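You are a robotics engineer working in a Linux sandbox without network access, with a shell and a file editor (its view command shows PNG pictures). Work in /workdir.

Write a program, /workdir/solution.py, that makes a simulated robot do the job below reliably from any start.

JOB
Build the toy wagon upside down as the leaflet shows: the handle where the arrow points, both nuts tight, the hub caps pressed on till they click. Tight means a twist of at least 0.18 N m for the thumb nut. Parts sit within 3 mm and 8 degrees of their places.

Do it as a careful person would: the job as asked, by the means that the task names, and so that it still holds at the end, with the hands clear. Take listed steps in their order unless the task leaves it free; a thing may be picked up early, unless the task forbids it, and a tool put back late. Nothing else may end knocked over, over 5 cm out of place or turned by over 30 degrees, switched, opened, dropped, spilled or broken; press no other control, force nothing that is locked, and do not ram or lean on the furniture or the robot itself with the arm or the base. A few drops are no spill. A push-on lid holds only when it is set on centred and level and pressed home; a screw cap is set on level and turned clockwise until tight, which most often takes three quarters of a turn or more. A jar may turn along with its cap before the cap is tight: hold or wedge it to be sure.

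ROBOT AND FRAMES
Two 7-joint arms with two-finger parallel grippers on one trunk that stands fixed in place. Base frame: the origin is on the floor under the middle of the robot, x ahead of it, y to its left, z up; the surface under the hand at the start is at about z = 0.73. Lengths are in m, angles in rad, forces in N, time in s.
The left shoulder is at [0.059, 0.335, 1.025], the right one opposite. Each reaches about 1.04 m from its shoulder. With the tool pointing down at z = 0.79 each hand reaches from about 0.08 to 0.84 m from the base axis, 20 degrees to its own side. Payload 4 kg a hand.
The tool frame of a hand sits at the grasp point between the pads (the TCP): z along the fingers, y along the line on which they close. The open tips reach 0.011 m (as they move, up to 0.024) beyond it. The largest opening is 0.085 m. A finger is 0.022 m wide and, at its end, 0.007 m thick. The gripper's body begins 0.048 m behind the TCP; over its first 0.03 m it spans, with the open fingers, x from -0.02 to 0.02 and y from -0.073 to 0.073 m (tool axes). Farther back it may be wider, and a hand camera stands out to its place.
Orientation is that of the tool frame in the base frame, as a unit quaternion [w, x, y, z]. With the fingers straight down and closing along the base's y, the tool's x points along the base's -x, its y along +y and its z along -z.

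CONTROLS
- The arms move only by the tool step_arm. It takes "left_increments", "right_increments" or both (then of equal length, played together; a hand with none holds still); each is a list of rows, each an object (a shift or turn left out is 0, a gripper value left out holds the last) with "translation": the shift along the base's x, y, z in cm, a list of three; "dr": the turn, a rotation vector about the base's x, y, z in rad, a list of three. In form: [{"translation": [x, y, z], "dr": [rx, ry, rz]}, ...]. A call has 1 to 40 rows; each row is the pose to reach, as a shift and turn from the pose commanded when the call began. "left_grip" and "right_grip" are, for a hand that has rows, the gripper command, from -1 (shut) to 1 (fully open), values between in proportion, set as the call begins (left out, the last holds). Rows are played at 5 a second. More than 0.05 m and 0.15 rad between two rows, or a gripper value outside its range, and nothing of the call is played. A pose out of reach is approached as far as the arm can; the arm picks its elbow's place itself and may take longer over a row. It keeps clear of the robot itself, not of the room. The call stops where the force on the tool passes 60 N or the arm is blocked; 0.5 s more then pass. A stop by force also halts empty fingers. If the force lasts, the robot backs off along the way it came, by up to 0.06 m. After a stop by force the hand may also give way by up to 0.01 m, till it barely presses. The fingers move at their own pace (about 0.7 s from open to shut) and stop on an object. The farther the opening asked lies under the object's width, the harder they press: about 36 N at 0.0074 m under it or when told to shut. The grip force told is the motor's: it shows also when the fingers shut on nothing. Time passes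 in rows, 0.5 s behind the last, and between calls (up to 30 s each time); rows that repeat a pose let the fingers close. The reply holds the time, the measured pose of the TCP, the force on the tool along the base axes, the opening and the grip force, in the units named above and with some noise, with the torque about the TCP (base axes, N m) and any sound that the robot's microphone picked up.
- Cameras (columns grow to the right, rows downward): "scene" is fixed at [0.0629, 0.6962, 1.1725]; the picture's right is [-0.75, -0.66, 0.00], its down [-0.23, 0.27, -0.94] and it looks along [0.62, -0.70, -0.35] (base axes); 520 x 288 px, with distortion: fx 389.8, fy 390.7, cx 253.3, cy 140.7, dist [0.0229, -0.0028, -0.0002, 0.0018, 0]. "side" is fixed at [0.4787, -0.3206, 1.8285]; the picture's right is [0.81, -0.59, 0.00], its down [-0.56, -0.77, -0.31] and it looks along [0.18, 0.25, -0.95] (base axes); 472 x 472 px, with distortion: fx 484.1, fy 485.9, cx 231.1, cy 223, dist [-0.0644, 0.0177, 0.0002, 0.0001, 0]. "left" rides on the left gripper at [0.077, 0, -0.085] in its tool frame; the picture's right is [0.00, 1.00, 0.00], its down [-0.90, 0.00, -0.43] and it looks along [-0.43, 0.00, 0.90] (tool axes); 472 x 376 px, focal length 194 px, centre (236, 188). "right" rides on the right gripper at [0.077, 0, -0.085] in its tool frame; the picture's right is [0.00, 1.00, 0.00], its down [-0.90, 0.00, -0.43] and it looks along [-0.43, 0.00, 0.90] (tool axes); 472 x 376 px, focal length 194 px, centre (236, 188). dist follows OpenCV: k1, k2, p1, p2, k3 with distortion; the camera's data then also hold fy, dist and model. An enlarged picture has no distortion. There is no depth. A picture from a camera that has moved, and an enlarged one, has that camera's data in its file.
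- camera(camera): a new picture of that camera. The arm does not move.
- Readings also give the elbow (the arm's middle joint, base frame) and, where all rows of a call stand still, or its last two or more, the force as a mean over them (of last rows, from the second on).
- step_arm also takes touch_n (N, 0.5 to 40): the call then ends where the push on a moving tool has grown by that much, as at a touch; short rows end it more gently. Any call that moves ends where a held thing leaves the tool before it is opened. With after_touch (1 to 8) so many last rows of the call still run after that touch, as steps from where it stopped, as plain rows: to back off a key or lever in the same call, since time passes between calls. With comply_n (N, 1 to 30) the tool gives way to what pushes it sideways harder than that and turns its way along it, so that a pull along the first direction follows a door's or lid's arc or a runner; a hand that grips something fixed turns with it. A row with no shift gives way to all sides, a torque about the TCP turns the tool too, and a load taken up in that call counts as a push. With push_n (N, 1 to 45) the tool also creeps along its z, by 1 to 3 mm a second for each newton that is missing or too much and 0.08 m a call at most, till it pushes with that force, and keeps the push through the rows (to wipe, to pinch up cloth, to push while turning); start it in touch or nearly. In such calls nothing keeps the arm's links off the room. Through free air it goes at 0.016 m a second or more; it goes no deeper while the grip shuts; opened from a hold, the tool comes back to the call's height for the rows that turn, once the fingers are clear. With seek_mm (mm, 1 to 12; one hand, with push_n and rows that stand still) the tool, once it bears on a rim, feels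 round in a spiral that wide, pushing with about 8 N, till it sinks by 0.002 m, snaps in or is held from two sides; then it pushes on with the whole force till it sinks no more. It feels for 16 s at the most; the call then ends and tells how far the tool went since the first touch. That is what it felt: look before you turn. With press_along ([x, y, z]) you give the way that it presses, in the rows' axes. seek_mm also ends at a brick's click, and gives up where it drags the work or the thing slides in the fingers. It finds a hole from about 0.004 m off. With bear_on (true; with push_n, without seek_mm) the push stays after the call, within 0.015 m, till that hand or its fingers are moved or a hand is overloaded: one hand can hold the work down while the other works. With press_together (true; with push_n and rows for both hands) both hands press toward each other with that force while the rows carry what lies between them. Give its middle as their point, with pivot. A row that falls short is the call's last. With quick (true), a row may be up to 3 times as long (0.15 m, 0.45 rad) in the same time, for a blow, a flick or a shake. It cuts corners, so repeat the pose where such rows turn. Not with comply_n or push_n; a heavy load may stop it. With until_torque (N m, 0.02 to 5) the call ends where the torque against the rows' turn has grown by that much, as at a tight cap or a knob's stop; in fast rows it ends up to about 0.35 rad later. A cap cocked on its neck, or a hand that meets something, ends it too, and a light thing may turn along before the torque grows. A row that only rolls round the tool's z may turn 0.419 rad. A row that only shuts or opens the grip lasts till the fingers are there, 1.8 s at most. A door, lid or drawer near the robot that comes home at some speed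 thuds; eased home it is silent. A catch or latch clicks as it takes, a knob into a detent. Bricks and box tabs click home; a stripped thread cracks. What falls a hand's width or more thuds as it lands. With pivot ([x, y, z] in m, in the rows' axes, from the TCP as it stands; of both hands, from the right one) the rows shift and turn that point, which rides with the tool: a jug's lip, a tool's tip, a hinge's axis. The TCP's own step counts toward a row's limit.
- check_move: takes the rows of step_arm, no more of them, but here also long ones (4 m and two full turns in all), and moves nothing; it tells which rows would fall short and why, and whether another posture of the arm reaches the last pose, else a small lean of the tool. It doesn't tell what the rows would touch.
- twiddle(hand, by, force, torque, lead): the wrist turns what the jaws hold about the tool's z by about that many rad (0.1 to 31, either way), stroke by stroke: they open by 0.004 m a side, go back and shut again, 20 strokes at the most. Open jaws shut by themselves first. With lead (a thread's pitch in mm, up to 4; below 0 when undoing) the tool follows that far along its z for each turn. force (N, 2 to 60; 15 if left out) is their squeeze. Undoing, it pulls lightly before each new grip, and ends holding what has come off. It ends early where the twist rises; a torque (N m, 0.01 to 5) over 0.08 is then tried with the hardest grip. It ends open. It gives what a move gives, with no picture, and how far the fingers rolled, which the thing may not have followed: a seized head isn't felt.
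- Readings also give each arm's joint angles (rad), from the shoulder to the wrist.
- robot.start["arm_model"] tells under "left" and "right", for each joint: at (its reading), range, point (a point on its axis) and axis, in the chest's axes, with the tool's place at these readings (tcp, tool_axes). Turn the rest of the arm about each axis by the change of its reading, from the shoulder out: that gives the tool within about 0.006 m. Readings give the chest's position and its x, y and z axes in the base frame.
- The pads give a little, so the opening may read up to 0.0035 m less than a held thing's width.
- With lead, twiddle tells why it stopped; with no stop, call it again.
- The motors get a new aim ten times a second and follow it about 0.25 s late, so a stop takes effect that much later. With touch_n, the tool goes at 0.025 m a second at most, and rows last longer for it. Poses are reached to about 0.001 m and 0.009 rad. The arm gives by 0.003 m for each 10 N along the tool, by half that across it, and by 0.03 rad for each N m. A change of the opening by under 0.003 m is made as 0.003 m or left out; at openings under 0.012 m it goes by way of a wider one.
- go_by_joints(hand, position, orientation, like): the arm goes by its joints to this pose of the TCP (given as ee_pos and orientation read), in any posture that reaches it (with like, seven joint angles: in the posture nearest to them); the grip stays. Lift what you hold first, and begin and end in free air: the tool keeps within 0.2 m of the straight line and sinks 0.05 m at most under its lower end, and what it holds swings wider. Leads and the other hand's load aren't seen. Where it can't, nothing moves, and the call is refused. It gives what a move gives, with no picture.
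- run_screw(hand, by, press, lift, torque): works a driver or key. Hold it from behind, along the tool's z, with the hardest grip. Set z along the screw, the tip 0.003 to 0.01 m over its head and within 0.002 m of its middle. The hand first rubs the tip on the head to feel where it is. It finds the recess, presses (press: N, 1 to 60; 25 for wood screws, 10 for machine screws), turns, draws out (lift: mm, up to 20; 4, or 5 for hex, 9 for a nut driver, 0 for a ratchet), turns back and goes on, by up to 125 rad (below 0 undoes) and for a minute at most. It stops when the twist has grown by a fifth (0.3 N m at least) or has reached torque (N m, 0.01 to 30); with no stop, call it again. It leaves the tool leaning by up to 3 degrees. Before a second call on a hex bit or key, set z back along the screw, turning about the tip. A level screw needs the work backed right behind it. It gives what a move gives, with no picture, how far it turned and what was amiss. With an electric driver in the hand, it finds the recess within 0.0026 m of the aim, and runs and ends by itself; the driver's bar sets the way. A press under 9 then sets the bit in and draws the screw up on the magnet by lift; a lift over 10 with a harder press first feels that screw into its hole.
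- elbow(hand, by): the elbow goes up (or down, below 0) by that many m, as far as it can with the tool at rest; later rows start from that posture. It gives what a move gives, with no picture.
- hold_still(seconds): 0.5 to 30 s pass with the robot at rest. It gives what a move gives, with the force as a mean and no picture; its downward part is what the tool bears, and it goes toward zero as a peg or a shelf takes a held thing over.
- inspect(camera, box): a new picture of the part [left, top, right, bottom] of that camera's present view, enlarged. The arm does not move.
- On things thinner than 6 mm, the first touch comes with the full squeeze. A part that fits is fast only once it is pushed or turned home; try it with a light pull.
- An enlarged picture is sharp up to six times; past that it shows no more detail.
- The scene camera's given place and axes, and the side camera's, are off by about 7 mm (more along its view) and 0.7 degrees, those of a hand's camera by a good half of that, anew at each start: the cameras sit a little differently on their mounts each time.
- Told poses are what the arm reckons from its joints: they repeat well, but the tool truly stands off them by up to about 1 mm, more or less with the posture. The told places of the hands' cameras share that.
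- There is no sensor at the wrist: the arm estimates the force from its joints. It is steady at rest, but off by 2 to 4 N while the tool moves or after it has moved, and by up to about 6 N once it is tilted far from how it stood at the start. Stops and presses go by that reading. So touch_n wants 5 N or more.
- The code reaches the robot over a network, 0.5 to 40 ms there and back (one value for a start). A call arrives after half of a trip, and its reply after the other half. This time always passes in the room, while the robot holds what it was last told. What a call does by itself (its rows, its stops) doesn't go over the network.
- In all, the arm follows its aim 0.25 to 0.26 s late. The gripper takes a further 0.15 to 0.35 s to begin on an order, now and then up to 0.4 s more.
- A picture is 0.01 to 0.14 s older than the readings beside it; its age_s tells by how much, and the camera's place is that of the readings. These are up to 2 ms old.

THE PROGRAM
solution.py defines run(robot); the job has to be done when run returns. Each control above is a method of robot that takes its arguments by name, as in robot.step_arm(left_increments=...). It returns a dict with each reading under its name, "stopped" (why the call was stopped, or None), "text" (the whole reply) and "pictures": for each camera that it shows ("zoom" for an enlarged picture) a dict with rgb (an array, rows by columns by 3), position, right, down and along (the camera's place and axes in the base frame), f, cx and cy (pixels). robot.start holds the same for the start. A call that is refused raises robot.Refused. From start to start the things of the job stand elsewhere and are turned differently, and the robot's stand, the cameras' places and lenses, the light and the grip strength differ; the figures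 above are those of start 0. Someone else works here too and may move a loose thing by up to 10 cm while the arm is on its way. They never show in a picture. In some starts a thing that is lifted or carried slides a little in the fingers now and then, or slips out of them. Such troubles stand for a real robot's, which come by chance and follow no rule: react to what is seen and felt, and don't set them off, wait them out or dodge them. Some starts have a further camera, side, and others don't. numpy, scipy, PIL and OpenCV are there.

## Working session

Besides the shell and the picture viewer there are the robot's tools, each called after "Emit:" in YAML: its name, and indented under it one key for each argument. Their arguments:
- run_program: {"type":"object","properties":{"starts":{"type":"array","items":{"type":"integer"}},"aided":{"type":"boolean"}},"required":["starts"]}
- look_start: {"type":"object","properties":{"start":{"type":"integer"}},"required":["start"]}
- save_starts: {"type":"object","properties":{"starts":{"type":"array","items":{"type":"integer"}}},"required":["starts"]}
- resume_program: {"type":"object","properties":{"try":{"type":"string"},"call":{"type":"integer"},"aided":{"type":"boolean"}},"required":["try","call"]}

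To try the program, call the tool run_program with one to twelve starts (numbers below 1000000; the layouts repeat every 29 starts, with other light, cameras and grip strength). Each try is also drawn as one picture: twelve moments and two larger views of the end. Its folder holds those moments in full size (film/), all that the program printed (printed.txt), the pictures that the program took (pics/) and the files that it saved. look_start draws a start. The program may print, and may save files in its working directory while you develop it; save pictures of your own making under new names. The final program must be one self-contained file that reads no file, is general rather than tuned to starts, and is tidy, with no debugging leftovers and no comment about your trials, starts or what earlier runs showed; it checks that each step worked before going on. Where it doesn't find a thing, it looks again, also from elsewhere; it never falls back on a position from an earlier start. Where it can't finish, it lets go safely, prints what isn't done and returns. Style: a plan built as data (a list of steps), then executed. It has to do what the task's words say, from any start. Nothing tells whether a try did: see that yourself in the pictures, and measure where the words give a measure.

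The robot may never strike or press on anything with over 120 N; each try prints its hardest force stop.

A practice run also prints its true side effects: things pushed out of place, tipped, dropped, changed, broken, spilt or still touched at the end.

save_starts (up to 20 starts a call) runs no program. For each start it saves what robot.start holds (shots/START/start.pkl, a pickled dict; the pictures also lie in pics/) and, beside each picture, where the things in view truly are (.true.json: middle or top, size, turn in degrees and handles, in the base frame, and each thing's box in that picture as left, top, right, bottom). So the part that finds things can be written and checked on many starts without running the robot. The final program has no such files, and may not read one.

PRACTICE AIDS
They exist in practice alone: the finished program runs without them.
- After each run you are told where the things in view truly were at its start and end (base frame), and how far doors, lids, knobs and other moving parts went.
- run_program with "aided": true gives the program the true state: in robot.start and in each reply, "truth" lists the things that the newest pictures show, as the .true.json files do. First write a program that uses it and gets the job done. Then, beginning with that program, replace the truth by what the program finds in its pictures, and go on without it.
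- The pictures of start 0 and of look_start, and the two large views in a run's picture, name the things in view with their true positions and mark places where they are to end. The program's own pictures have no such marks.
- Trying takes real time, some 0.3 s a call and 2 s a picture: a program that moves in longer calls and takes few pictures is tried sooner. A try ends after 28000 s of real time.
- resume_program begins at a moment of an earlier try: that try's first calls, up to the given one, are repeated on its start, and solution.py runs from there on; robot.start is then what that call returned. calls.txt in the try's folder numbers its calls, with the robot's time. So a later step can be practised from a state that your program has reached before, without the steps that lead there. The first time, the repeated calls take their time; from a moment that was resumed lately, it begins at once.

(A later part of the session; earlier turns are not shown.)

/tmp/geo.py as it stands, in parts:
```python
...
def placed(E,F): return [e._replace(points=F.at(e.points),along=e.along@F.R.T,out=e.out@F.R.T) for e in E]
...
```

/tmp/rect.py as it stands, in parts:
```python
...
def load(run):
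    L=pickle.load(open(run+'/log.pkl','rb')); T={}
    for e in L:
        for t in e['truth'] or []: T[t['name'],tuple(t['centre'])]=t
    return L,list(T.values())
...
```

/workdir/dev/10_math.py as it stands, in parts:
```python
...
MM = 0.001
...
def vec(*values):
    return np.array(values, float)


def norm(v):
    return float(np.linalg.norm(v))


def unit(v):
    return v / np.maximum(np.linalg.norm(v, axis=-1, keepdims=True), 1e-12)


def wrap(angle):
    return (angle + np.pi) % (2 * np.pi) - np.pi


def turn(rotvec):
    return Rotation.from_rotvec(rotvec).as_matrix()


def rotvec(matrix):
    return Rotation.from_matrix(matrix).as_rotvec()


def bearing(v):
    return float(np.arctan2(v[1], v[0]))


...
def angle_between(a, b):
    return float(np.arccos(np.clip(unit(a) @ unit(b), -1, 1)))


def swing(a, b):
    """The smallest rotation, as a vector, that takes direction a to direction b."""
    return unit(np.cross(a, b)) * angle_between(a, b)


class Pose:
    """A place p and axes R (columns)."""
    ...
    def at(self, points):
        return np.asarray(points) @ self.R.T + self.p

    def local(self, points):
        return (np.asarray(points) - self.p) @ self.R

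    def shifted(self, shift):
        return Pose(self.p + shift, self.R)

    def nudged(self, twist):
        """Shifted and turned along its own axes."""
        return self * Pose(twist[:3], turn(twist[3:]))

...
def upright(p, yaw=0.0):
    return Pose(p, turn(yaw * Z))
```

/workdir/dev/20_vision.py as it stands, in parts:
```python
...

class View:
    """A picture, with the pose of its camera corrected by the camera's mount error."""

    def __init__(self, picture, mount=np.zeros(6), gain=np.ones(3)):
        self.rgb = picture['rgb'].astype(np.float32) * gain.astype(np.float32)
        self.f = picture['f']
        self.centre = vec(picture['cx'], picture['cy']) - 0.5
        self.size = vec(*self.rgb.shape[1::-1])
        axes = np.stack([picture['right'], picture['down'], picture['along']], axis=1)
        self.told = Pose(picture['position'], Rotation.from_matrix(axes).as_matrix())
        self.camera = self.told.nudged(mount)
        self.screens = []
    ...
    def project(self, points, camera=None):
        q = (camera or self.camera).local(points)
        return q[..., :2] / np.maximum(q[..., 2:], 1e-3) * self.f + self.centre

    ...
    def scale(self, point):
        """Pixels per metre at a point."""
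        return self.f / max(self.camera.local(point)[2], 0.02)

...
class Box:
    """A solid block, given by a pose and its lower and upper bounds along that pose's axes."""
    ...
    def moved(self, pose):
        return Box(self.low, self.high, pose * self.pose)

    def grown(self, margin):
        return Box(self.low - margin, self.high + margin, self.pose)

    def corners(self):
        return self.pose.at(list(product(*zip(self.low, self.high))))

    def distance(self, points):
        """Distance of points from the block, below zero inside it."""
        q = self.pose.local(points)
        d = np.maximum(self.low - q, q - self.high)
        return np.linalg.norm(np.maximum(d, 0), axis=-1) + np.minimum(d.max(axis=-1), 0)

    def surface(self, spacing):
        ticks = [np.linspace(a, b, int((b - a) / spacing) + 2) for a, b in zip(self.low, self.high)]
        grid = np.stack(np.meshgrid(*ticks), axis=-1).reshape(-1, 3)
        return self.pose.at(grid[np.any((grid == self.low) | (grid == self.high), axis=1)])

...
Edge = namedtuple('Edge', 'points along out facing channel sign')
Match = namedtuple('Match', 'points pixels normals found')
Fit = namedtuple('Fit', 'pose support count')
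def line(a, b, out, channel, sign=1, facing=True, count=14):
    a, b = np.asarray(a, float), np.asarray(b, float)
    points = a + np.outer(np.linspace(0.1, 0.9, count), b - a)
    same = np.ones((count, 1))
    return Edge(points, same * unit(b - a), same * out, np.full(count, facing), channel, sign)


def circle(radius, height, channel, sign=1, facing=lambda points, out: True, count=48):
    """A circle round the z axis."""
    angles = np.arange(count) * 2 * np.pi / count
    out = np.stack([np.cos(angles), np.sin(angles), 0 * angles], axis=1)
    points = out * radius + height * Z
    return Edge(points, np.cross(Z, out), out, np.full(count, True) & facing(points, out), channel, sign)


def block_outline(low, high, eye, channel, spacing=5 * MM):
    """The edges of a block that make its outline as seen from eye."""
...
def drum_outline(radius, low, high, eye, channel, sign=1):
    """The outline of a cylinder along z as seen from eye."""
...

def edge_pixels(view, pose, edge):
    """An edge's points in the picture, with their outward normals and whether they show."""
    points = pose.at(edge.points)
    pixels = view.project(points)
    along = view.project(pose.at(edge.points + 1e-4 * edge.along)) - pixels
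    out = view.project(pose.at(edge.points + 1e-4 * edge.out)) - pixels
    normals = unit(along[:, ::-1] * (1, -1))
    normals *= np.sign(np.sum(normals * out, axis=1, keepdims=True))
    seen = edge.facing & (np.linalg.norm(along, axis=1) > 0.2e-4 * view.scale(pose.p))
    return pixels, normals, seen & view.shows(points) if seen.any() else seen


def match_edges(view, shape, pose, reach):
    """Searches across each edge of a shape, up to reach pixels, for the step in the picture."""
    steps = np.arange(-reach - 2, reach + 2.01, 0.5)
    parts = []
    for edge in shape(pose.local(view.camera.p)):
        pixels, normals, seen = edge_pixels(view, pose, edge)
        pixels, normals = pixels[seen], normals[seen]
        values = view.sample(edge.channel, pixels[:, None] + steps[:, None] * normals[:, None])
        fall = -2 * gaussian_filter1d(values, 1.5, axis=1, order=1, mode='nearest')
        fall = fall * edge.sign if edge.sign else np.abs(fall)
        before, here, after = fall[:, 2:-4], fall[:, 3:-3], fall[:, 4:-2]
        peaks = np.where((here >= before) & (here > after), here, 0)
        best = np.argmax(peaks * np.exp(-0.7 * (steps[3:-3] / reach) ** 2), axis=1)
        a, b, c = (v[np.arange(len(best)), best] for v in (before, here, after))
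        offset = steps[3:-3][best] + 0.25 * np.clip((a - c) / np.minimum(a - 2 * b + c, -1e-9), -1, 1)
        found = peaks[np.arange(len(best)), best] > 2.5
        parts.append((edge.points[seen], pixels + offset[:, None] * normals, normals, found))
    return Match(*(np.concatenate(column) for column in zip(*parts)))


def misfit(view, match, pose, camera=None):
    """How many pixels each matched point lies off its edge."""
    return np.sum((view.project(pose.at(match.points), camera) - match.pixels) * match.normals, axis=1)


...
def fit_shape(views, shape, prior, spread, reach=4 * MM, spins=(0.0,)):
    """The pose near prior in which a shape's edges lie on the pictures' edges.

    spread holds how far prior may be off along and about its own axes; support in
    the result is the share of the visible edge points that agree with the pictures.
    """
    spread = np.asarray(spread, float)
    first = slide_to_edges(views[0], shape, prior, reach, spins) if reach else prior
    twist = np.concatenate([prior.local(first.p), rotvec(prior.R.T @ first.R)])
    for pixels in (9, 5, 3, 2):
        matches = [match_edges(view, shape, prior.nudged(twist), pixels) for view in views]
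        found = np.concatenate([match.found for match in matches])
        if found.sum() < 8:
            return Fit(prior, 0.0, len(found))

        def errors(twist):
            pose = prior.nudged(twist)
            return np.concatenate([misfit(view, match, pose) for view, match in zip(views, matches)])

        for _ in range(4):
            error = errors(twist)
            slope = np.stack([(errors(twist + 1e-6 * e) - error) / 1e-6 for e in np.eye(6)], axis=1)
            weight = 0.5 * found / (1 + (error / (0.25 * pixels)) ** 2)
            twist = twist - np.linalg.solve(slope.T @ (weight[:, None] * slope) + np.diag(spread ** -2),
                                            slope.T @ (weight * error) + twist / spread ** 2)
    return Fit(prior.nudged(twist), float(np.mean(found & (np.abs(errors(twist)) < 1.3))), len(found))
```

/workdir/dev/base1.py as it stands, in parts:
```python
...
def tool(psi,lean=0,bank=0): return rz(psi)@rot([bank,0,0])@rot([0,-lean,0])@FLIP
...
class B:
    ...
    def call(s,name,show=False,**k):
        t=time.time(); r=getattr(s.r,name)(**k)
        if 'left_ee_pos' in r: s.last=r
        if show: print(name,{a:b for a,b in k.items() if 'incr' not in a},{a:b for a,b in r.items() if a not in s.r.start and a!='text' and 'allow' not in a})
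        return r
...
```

View /tmp/a.png

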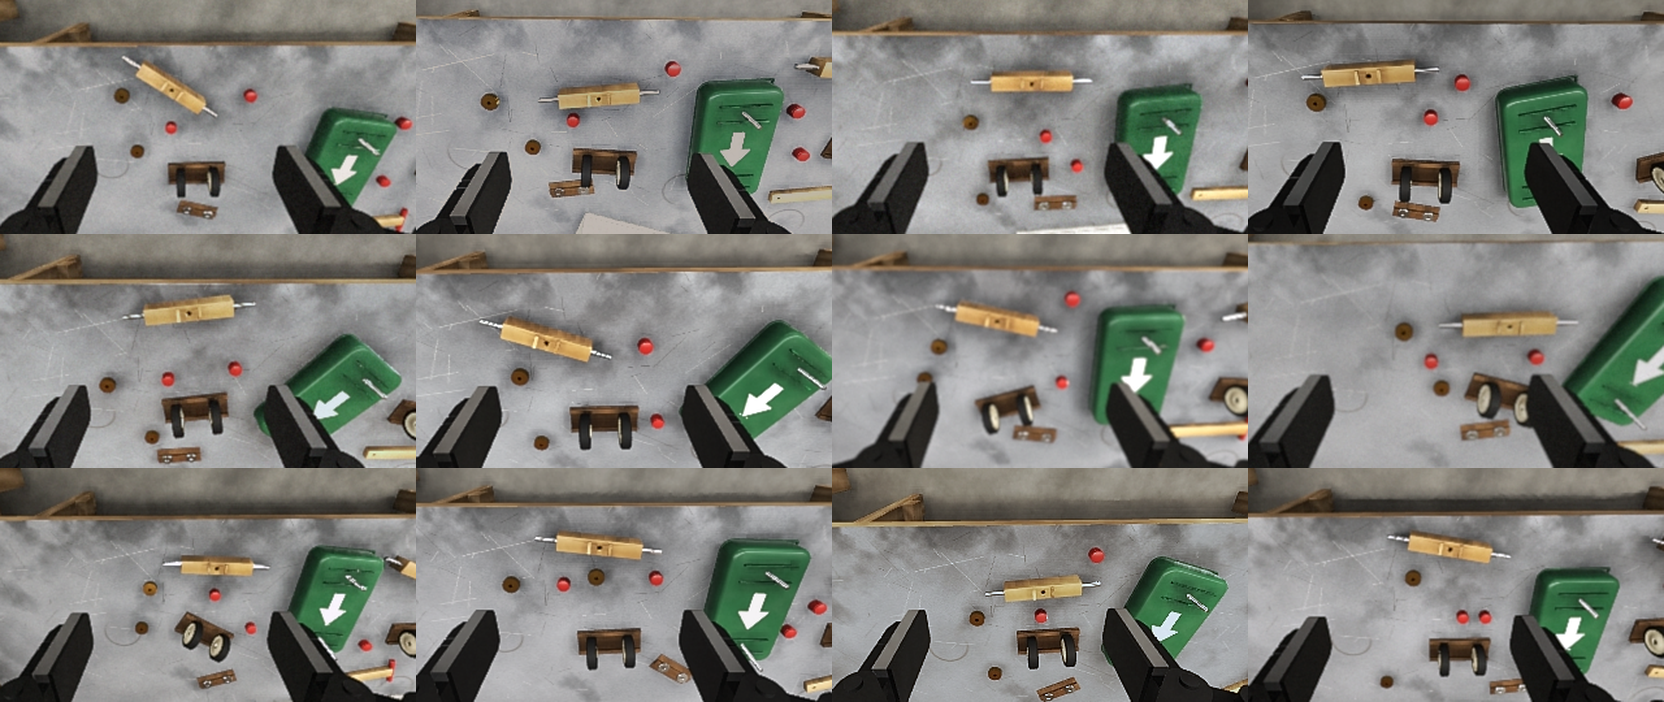

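```bash
cd /workdir; python3 - <<'E'
s=open('dev/20_vision.py').read()
s=s.replace("Match = namedtuple('Match', 'points pixels normals found')","Match = namedtuple('Match', 'points pixels normals found glare')")
s=s.replace("""        parts.append((edge.points[seen], pixels + offset[:, None] * normals, normals, found))""","""        glare = np.full(len(best), edge.sign if edge.channel == 'light' else 0)
        parts.append((edge.points[seen], pixels + offset[:, None] * normals, normals, found, glare))""")
s=s.replace('''def misfit(view, match, pose, camera=None):
    """How many pixels each matched point lies off its edge."""
    return np.sum((view.project(pose.at(match.points), camera) - match.pixels) * match.normals, axis=1)''','''def misfit(view, match, pose, glare, camera=None):
    """How many pixels each matched point lies off its edge, if bright areas spread by glare pixels."""
    apart = view.project(pose.at(match.points), camera) - match.pixels
    return np.sum(apart * match.normals, axis=1) + glare * match.glare''')
s=s.replace("    spread = np.asarray(spread, float)\n","    spread = np.append(spread, GLARE)\n")
s=s.replace("rotvec(prior.R.T @ first.R)])","rotvec(prior.R.T @ first.R), [0]])")
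s=s.replace("misfit(view, match, pose) for","misfit(view, match, pose, twist[6]) for").replace("np.eye(6)]","np.eye(7)]")
s=s.replace("\n\n\nclass View:","\nGLARE = 0.5  # pixels by which bright areas may spread into dark ones\n\n\nclass View:")
s=s.replace("def edge_pixels(",'''def placed(edges, pose):
    return [e._replace(points=pose.at(e.points), along=e.along @ pose.R.T, out=e.out @ pose.R.T) for e in edges]


def edge_pixels(''')
open('dev/20_vision.py','w').write(s)
s=open('dev/10_math.py').read()
s=s.replace("turn(twist[3:]))","turn(twist[3:6]))")
open('dev/10_math.py','w').write(s)
E
cat > dev/30_parts.py <<'E'

# ---------------------------------------------------------------- the kit

TABLE = 0.73
DECK = 40 * MM                                   # top of the upturned bed over the table
BOLT_X = {'rear': -70 * MM, 'front': 70 * MM}    # along the arrow from the bed's middle
BOLT_TOP = {'rear': 84 * MM, 'front': 96 * MM}
BEAM_HEIGHT, BEAM_END = 30 * MM, 64 * MM
AXLE_HEIGHT, AXLE_END = 20 * MM, 97 * MM
HANDLE_HEIGHT, CROSSBAR_X = 11 * MM, 150 * MM
WASHER_HEIGHT = 4 * MM
SIDES = {'left': 1, 'right': -1}
ARROW = MM * np.array([(35.57, 0, 40.5), (-0.33, 25.63, 40.5), (-0.33, 9.3, 40.5), (-35.02, 9.3, 40.5),
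                       (-35.02, -9.3, 40.5), (-0.33, -9.3, 40.5), (-0.33, -25.63, 40.5)])


def mm_box(low, high):
    return Box(vec(*low) * MM, vec(*high) * MM)


def drum_cloud(radius, low, high):
    """Points on the surface of a cylinder along z."""
    ring = circle(1.0, 0.0, None, count=int(radius / MM * 1.5) + 8).points
    walls = [ring * radius + h * Z for h in np.linspace(low, high, int((high - low) / (4 * MM)) + 2)]
    faces = [ring * r + h * Z for r in np.arange(0, radius, 6 * MM) for h in (low, high)]
    return np.concatenate(walls + faces)


def bed_edges(eye):
    return [line(a, b, np.cross(b - a, Z), 'light', count=16) for a, b in zip(ARROW, np.roll(ARROW, -1, axis=0))]


def beam_edges(eye):
    hole = circle(3.3 * MM, 28.4 * MM, 'light', -1, lambda points, out: unit(eye)[2] > 0.8, count=24)
    return block_outline(vec(-63.7, -11.8, 0.2) * MM, vec(63.7, 11.8, 29.7) * MM, eye, 'warm') + [hole]


def handle_edges(eye):
    shaft = block_outline(vec(-13.4, -12, 0) * MM, vec(140, 12, 10.7) * MM, eye, 'warm')
    frame = Pose(vec(CROSSBAR_X, 0, 5.6 * MM), turn(np.pi / 2 * X))
    bar = drum_outline(5.6 * MM, -32.7 * MM, 32.7 * MM, frame.local(eye), 'red')
    bar = [edge._replace(facing=edge.facing & (np.abs(edge.points[:, 2]) > 15 * MM)) for edge in bar]
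    hole = circle(3.23 * MM, 10.7 * MM, 'light', -1, count=24)
    return [edge for edge in shaft if edge.points[:, 0].min() < 0.13] + placed(bar, frame) + [hole]


def washer_edges(eye):
    return drum_outline(11.3 * MM, 0.4 * MM, 3.6 * MM, eye, 'light', 0)


def nut_edges(eye):
    top = 14.8 * MM if eye[2] > 0 else 0.0
    return drum_outline(13.7 * MM, 0, 14.8 * MM, eye, 'warm') + [circle(3.17 * MM, top, 'light', -1)]


def hub_edges(eye):
    face = 7.87 * MM * np.sign(eye[2])
    return [circle(21.12 * MM, face, 'light', 1, lambda points, out: abs(unit(eye)[2]) > 0.2, count=72)]


def wheel_edges(eye):
    return drum_outline(28.8 * MM, -7 * MM, 7 * MM, eye, 'light', -1) + hub_edges(eye)


def cap_edges(eye):
    return drum_outline(10.94 * MM, 0, 14.1 * MM, eye, 'red')


class Kind:
    """A sort of thing: its edges, its bulk, and for round parts their radius and extent along z."""

    def __init__(self, name, edges=None, boxes=(), drum=None):
        self.name, self.edges, self.drum = name, edges, drum and vec(*drum) * MM
        if drum:
            radius, low, high = self.drum
            self.boxes = [Box(vec(-radius, -radius, low), vec(radius, radius, high))]
            self.cloud = drum_cloud(*self.drum)
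        else:
            self.boxes = list(boxes)
            self.cloud = np.concatenate([box.surface(5 * MM) for box in boxes])
        self.middle = (self.boxes[0].low + self.boxes[0].high) / 2
        self.radius = np.linalg.norm(self.cloud - self.middle, axis=1).max()


BED = Kind('bed', bed_edges, [mm_box((-110, -60, 0), (110, 60, 40)),
                              mm_box((-73, -3, 40), (-67, 3, 84)), mm_box((67, -3, 40), (73, 3, 96))])
BEAM = Kind('beam', beam_edges, [mm_box((-64, -12, 0), (64, 12, 30)), mm_box((-97, -4, 16), (97, 4, 24)),
                                 mm_box((14, -10, 30), (19, 10, 35)), mm_box((-19, -10, 30), (-14, 10, 35))])
HANDLE = Kind('handle', handle_edges, [mm_box((-13, -12, 0), (150, 12, 11)), mm_box((144, -33, 0), (156, 33, 12))])
WASHER = Kind('washer', washer_edges, drum=(11.3, 0, 4))
NUT = Kind('nut', nut_edges, drum=(13.8, 0, 15))
WHEEL = Kind('wheel', wheel_edges, drum=(29, -9, 9))
CAP = Kind('cap', cap_edges, drum=(11, 0, 18))
RACK = Kind('rack', None, [mm_box((-55, -25, 0), (55, 25, 10))])
STAND = Kind('stand', None, [mm_box((-44, -20, 0), (44, 20, 4))])
LEAFLET = Kind('leaflet', None, [Box(vec(0, -0.2, 0), vec(0.004, 0.2, 0.28), Pose(R=turn(0.5 * Y)))])


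class Thing:
    def __init__(self, kind, pose):
        self.kind, self.pose = kind, pose

    middle = property(lambda self: self.pose.at(self.kind.middle))
    cloud = property(lambda self: self.pose.at(self.kind.cloud))
    boxes = property(lambda self: [box.moved(self.pose) for box in self.kind.boxes])


class Step(namedtuple('Step', 'kind end side', defaults=(None,))):
    """One part to be fitted: at the rear or the front of the bed and, on an axle, left or right."""

    def __str__(self):
        return ' '.join(word for word in (self.end, self.side, self.kind.name) if word)

    @property
    def slot(self):
        """Where the part ends, in the bed's frame; its z points out along the bolt or axle."""
        x = BOLT_X[self.end]
        if self.side:
            out = SIDES[self.side] * Y
            apart = BEAM_END + (9.3 if self.kind is WHEEL else 18.5) * MM
            return Pose(vec(x, 0, DECK + AXLE_HEIGHT) + apart * out, np.stack([Z, np.cross(out, Z), out], axis=1))
        deck = DECK + BEAM_HEIGHT + HANDLE_HEIGHT * (self.end == 'front')
        height = {BEAM: DECK, HANDLE: DECK + BEAM_HEIGHT, WASHER: deck, NUT: deck + WASHER_HEIGHT}[self.kind]
        return upright(vec(x, 0, height), np.pi / 2 * (self.kind is BEAM))

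    @property
    def travel(self):
        """How far the part goes from first meeting its bolt or axle to its place."""
        if self.side:
            return AXLE_END - abs(self.slot.p[1]) - self.kind.drum[1]
        return BOLT_TOP[self.end] - self.slot.p[2]


ENDS = ('rear', 'front')
PLAN = ([Step(BEAM, end) for end in ENDS]
        + [Step(HANDLE, 'front')]
        + [Step(WASHER, end) for end in ENDS]
        + [Step(NUT, end) for end in ENDS]
        + [Step(WHEEL, end, side) for end in ENDS for side in SIDES]
        + [Step(CAP, end, side) for end in ENDS for side in SIDES])

E
cat > dev/40_arm.py <<'E'

# ---------------------------------------------------------------- the arms

WRIST, REACH = 0.309, 0.724     # from the wrist to the grasp point; farthest from shoulder to wrist
OPEN, PAD = 85 * MM, 11 * MM    # widest opening; half a finger's width
FINGERS_DOWN = np.diag([1.0, -1.0, -1.0])
HAND_CAMERA = Pose(vec(0.077, 0, -0.085), np.array([[0, -0.9026, -0.4305], [1, 0, 0], [0, -0.4305, 0.9026]]))


class Trouble(Exception):
    """A step did not go as it should; it may be tried again after a new look."""


def tool_axes(heading, lean=0.0, bank=0.0):
    """Tool axes with the camera toward heading; lean raises the camera, bank tips the fingers sideways."""
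    return turn(heading * Z) @ turn(bank * X) @ turn(-lean * Y) @ FINGERS_DOWN


def tip_depth(opening):
    """How far the finger tips reach beyond the grasp point."""
    return np.sqrt(0.0571 ** 2 - (opening / 2 - 0.0048) ** 2) - 0.0325


def finger_boxes(opening):
    tip, y = tip_depth(opening), opening / 2
    parts = [(PAD, y, y + 0.0075, tip - 0.01, tip), (PAD, y, y + 0.011, tip - 0.04, tip - 0.01),
             (0.0135, y, y + 0.026, tip - 0.06, tip - 0.037), (0.02, y - 0.002, y + 0.036, -0.05, tip - 0.052)]
    return [Box(vec(-x, s * y0, z0), vec(x, s * y1, z1)) for x, y0, y1, z0, z1 in parts for s in (1, -1)]


PALM = mm_box((-20, -73, -100), (20, 73, -48))
HAND_BOXES = [PALM, mm_box((-58, -45, -300), (45, 45, -85)), mm_box((40, -14, -125), (105, 14, -83)),
              mm_box((0, -50, -195), (90, 50, -150))]


def clearance(tool, opening, cloud):
    """The least gap between the hand and a cloud of points or, but for the finger tips, the table."""
    boxes = finger_boxes(opening) + HAND_BOXES
    lowest = [tool.at(box.corners())[:, 2].min() - TABLE for box in (boxes[:2] + boxes[4:])]
    if min(lowest[:2]) < 0:
        return -1.0
    near = tool.local(cloud)
    near = near[np.all((near > (-0.09, -0.11, -0.33)) & (near < (0.135, 0.11, 0.055)), axis=1)]
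    gaps = [box.distance(near).min() for box in boxes] if len(near) else []
    return min(gaps + [min(lowest[2:]) - 5 * MM, 0.03])


class Arm:
    """One arm with its gripper and its camera."""

    def __init__(self, cell, name):
        self.cell, self.name, self.side = cell, name, SIDES[name]
        self.shoulder = vec(0.059, 0.335 * self.side, 1.025)
        self.park = Pose(vec(0.55, 0.3 * self.side, 1.04), tool_axes(0, 0.47))
        picture = cell.robot.start['pictures'][name]
        self.lens = View(picture)
        self.lens.camera = HAND_CAMERA
        self.mount, self.gain = np.zeros(6), np.ones(3)
        self.load = None  # the part in the fingers, posed in the tool's frame

    def reading(self, name):
        return self.cell.readings[f'{self.name}_{name}']

    @property
    def pose(self):
        w, x, y, z = self.reading('orientation')
        return Pose(self.reading('ee_pos'), Rotation.from_quat([x, y, z, w]).as_matrix())

    @property
    def opening(self):
        return self.reading('grip_width')

    def attitude(self, pose):
        """The tool's tilt (a rotation vector) and its heading, counted within the wrist's range."""
        tilt = swing(-Z, pose.z)
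        middle = bearing(pose.p - WRIST * pose.z - self.shoulder) - 0.3 * self.side
        return tilt, middle + wrap(bearing(turn(-tilt) @ pose.x) - middle), middle

    def ease(self, pose):
        """How easily the arm takes a pose: 1 at best, below 0 if it can't."""
        to_wrist = pose.p - WRIST * pose.z - self.shoulder
        tilt, heading, middle = self.attitude(pose)
        return min(1.0, (REACH - norm(to_wrist)) / 0.03, (norm(to_wrist[:2]) - 0.27) / 0.05,
                   (2.55 - abs(heading - middle)) / 0.3, (1.25 - norm(tilt)) / 0.2,
                   (1.9 - angle_between(to_wrist, pose.z)) / 0.15)

    def path(self, start, end, spacing):
        """Poses from start to end, at most spacing apart, that keep the wrist within its range."""
        (tilt0, heading0, _), (tilt1, heading1, _) = self.attitude(start), self.attitude(end)
        sweep = np.hypot(norm(tilt1 - tilt0), heading1 - heading0)
        count = int(max(norm(end.p - start.p) / spacing, sweep / 0.13)) + 1
        return [Pose(start.p + t * (end.p - start.p), turn(tilt0 + t * (tilt1 - tilt0))
                     @ tool_axes(heading0 + t * (heading1 - heading0))) for t in np.arange(1, count + 1) / count]

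    def play(self, poses, grip=None, **options):
        start = self.pose
        options[f'{self.name}_increments'] = [
            {'translation': list(100 * (pose.p - start.p)), 'dr': list(rotvec(pose.R @ start.R.T))} for pose in poses]
        if grip is not None:
            options[f'{self.name}_grip'] = float(np.clip(2 * grip / OPEN - 1, -1, 1))
        return self.cell.call('step_arm', **options)

    def move(self, target, speed=0.2, **options):
        """Goes straight to a pose; unless told to stop at a touch, raises Trouble if it doesn't get there."""
        for _ in range(6):
            poses = self.path(self.pose, target, speed / 5)
            reply = self.play(poses[:39] + poses[:39][-1:], **options)
            if reply['stopped'] and 'touch_n' in options:
                return reply
            if reply['stopped']:
                raise Trouble(f'the {self.name} arm was stopped: {reply["stopped"]}')
            if norm(self.pose.p - target.p) < 5 * MM and norm(rotvec(self.pose.R @ target.R.T)) < 0.05:
                return reply
        raise Trouble(f'the {self.name} arm did not get to its pose')

    def settle(self, target, speed=0.1):
        """Goes to a pose and takes out what error is left."""
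        self.move(target, speed)
        for _ in range(2):
            if norm(self.pose.p - target.p) > 0.25 * MM:
                self.move(target, speed)

    def grip(self, opening):
        self.play([self.pose] * 6, grip=opening)

    def look(self, points=None, box=None, margin=8 * MM):
        """An enlarged picture of some points, with the hand and its load marked as screens."""
        if box is None:
            near = self.pose.local(points)
            pixels = self.lens.project(near)
            pad = margin * self.lens.scale(near.mean(axis=0)) + 4
            low, high = pixels.min(axis=0) - pad, pixels.max(axis=0) + pad
            span = np.clip(np.max((high - low) / self.lens.size), 1 / 6, 1) * self.lens.size
            low = np.clip((low + high - span) / 2, 0, self.lens.size - span)
            box = [*low, *(low + span)]
        reply = self.cell.robot.inspect(camera=self.name, box=[int(round(b)) for b in box])
        view = View(reply['pictures']['zoom'], self.mount, self.gain)
        view.screens = [b.grown(1.5 * MM).moved(self.pose) for b in finger_boxes(self.opening) + [PALM]]
        return view

    def aimed_at(self, point, heading, lean, distance, up=0.6, side=0.0):
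        """The tool pose whose camera sees a point at a distance, up and side radians off the tool's z."""
        R = tool_axes(heading, lean)
        ray = R @ unit(vec(-np.sin(up), np.tan(side), np.cos(up)))
        return Pose(point - distance * ray - R @ HAND_CAMERA.p, R)

E
cat > /tmp/sub.py <<'E'
import sys,pickle; sys.path.insert(0,'/workdir')
for f in ('10_math','20_vision','30_parts'): exec(open(f'/workdir/dev/{f}.py').read())
np.set_printoptions(precision=2,suppress=True,linewidth=200)
M=pickle.load(open('/tmp/mounts2.pkl','rb')); run='runs/005_start11'; L=pickle.load(open(run+'/log.pkl','rb'))
for h,o,bed in (('left',2,upright((.682,-.03,.73),0)),('right',26,upright((.692,-.012,.73),np.radians(-6)))):
  for sub in ([11,8,9,10,5,12,1],[11,8,9,10,5,12],[11,8,9,10,5,1],[11,8,9,3,12,2],range(14)):
    V=[View(L[o+i]['pic']) for i in sub]
    Ms=[match_edges(v,bed_edges,fit_shape([v],bed_edges,bed,[.01,.01,.01,.02,.02,.05],reach=.01).pose,3) for v in V]
    n=len(V)
    def res(x):
        pose=bed.nudged(vec(x[6],x[7],0,0,0,x[8])); D=x[9:].reshape(n,4)
        return np.concatenate([misfit(v,m,pose,d[3],v.told.nudged(x[:6]).shifted(d[:3]))*m.found for v,m,d in zip(V,Ms,D)]+[(D/[.0003,.0003,.0003,.5]).ravel()*.7])
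    r=least_squares(res,np.zeros(9+4*n),x_scale='jac'); x=r.x
    print(h,list(sub),(x[:3]-M[run,h][:3])*1e3,np.degrees(x[3:6]-M[run,h][3:]),np.abs(x[9:].reshape(n,4)[:,:3]).max().round(4))
E
python3 /tmp/sub.py
```

```text
left [11, 8, 9, 10, 5, 12, 1] [0.37 0.07 0.51] [ 0.01 -0.07  0.03] 0.0003
left [11, 8, 9, 10, 5, 12] [ 0.46 -0.03  0.49] [ 0.   -0.07  0.03] 0.0003
left [11, 8, 9, 10, 5, 1] [0.38 0.19 0.44] [ 0.03 -0.09  0.01] 0.0002
left [11, 8, 9, 3, 12, 2] [-0.13  0.13  0.47] [ 0.03  0.02 -0.02] 0.0003
left [0, 1, 2, 3, 4, 5, 6, 7, 8, 9, 10, 11, 12, 13] [-0.08  0.09  0.52] [0.02 0.02 0.04] 0.0003
right [11, 8, 9, 10, 5, 12, 1] [ 0.14 -0.34  0.49] [-0.1  -0.01  0.  ] 0.0003
right [11, 8, 9, 10, 5, 12] [ 0.24 -0.43  0.46] [-0.12 -0.03 -0.  ] 0.0003
right [11, 8, 9, 10, 5, 1] [ 0.27 -0.31  0.38] [-0.1  -0.03  0.  ] 0.0003
right [11, 8, 9, 3, 12, 2] [-0.05 -0.26  0.48] [-0.03  0.03  0.02] 0.0004
right [0, 1, 2, 3, 4, 5, 6, 7, 8, 9, 10, 11, 12, 13] [ 0.21 -0.4   0.38] [-0.06 -0.02 -0.01] 0.0007
```

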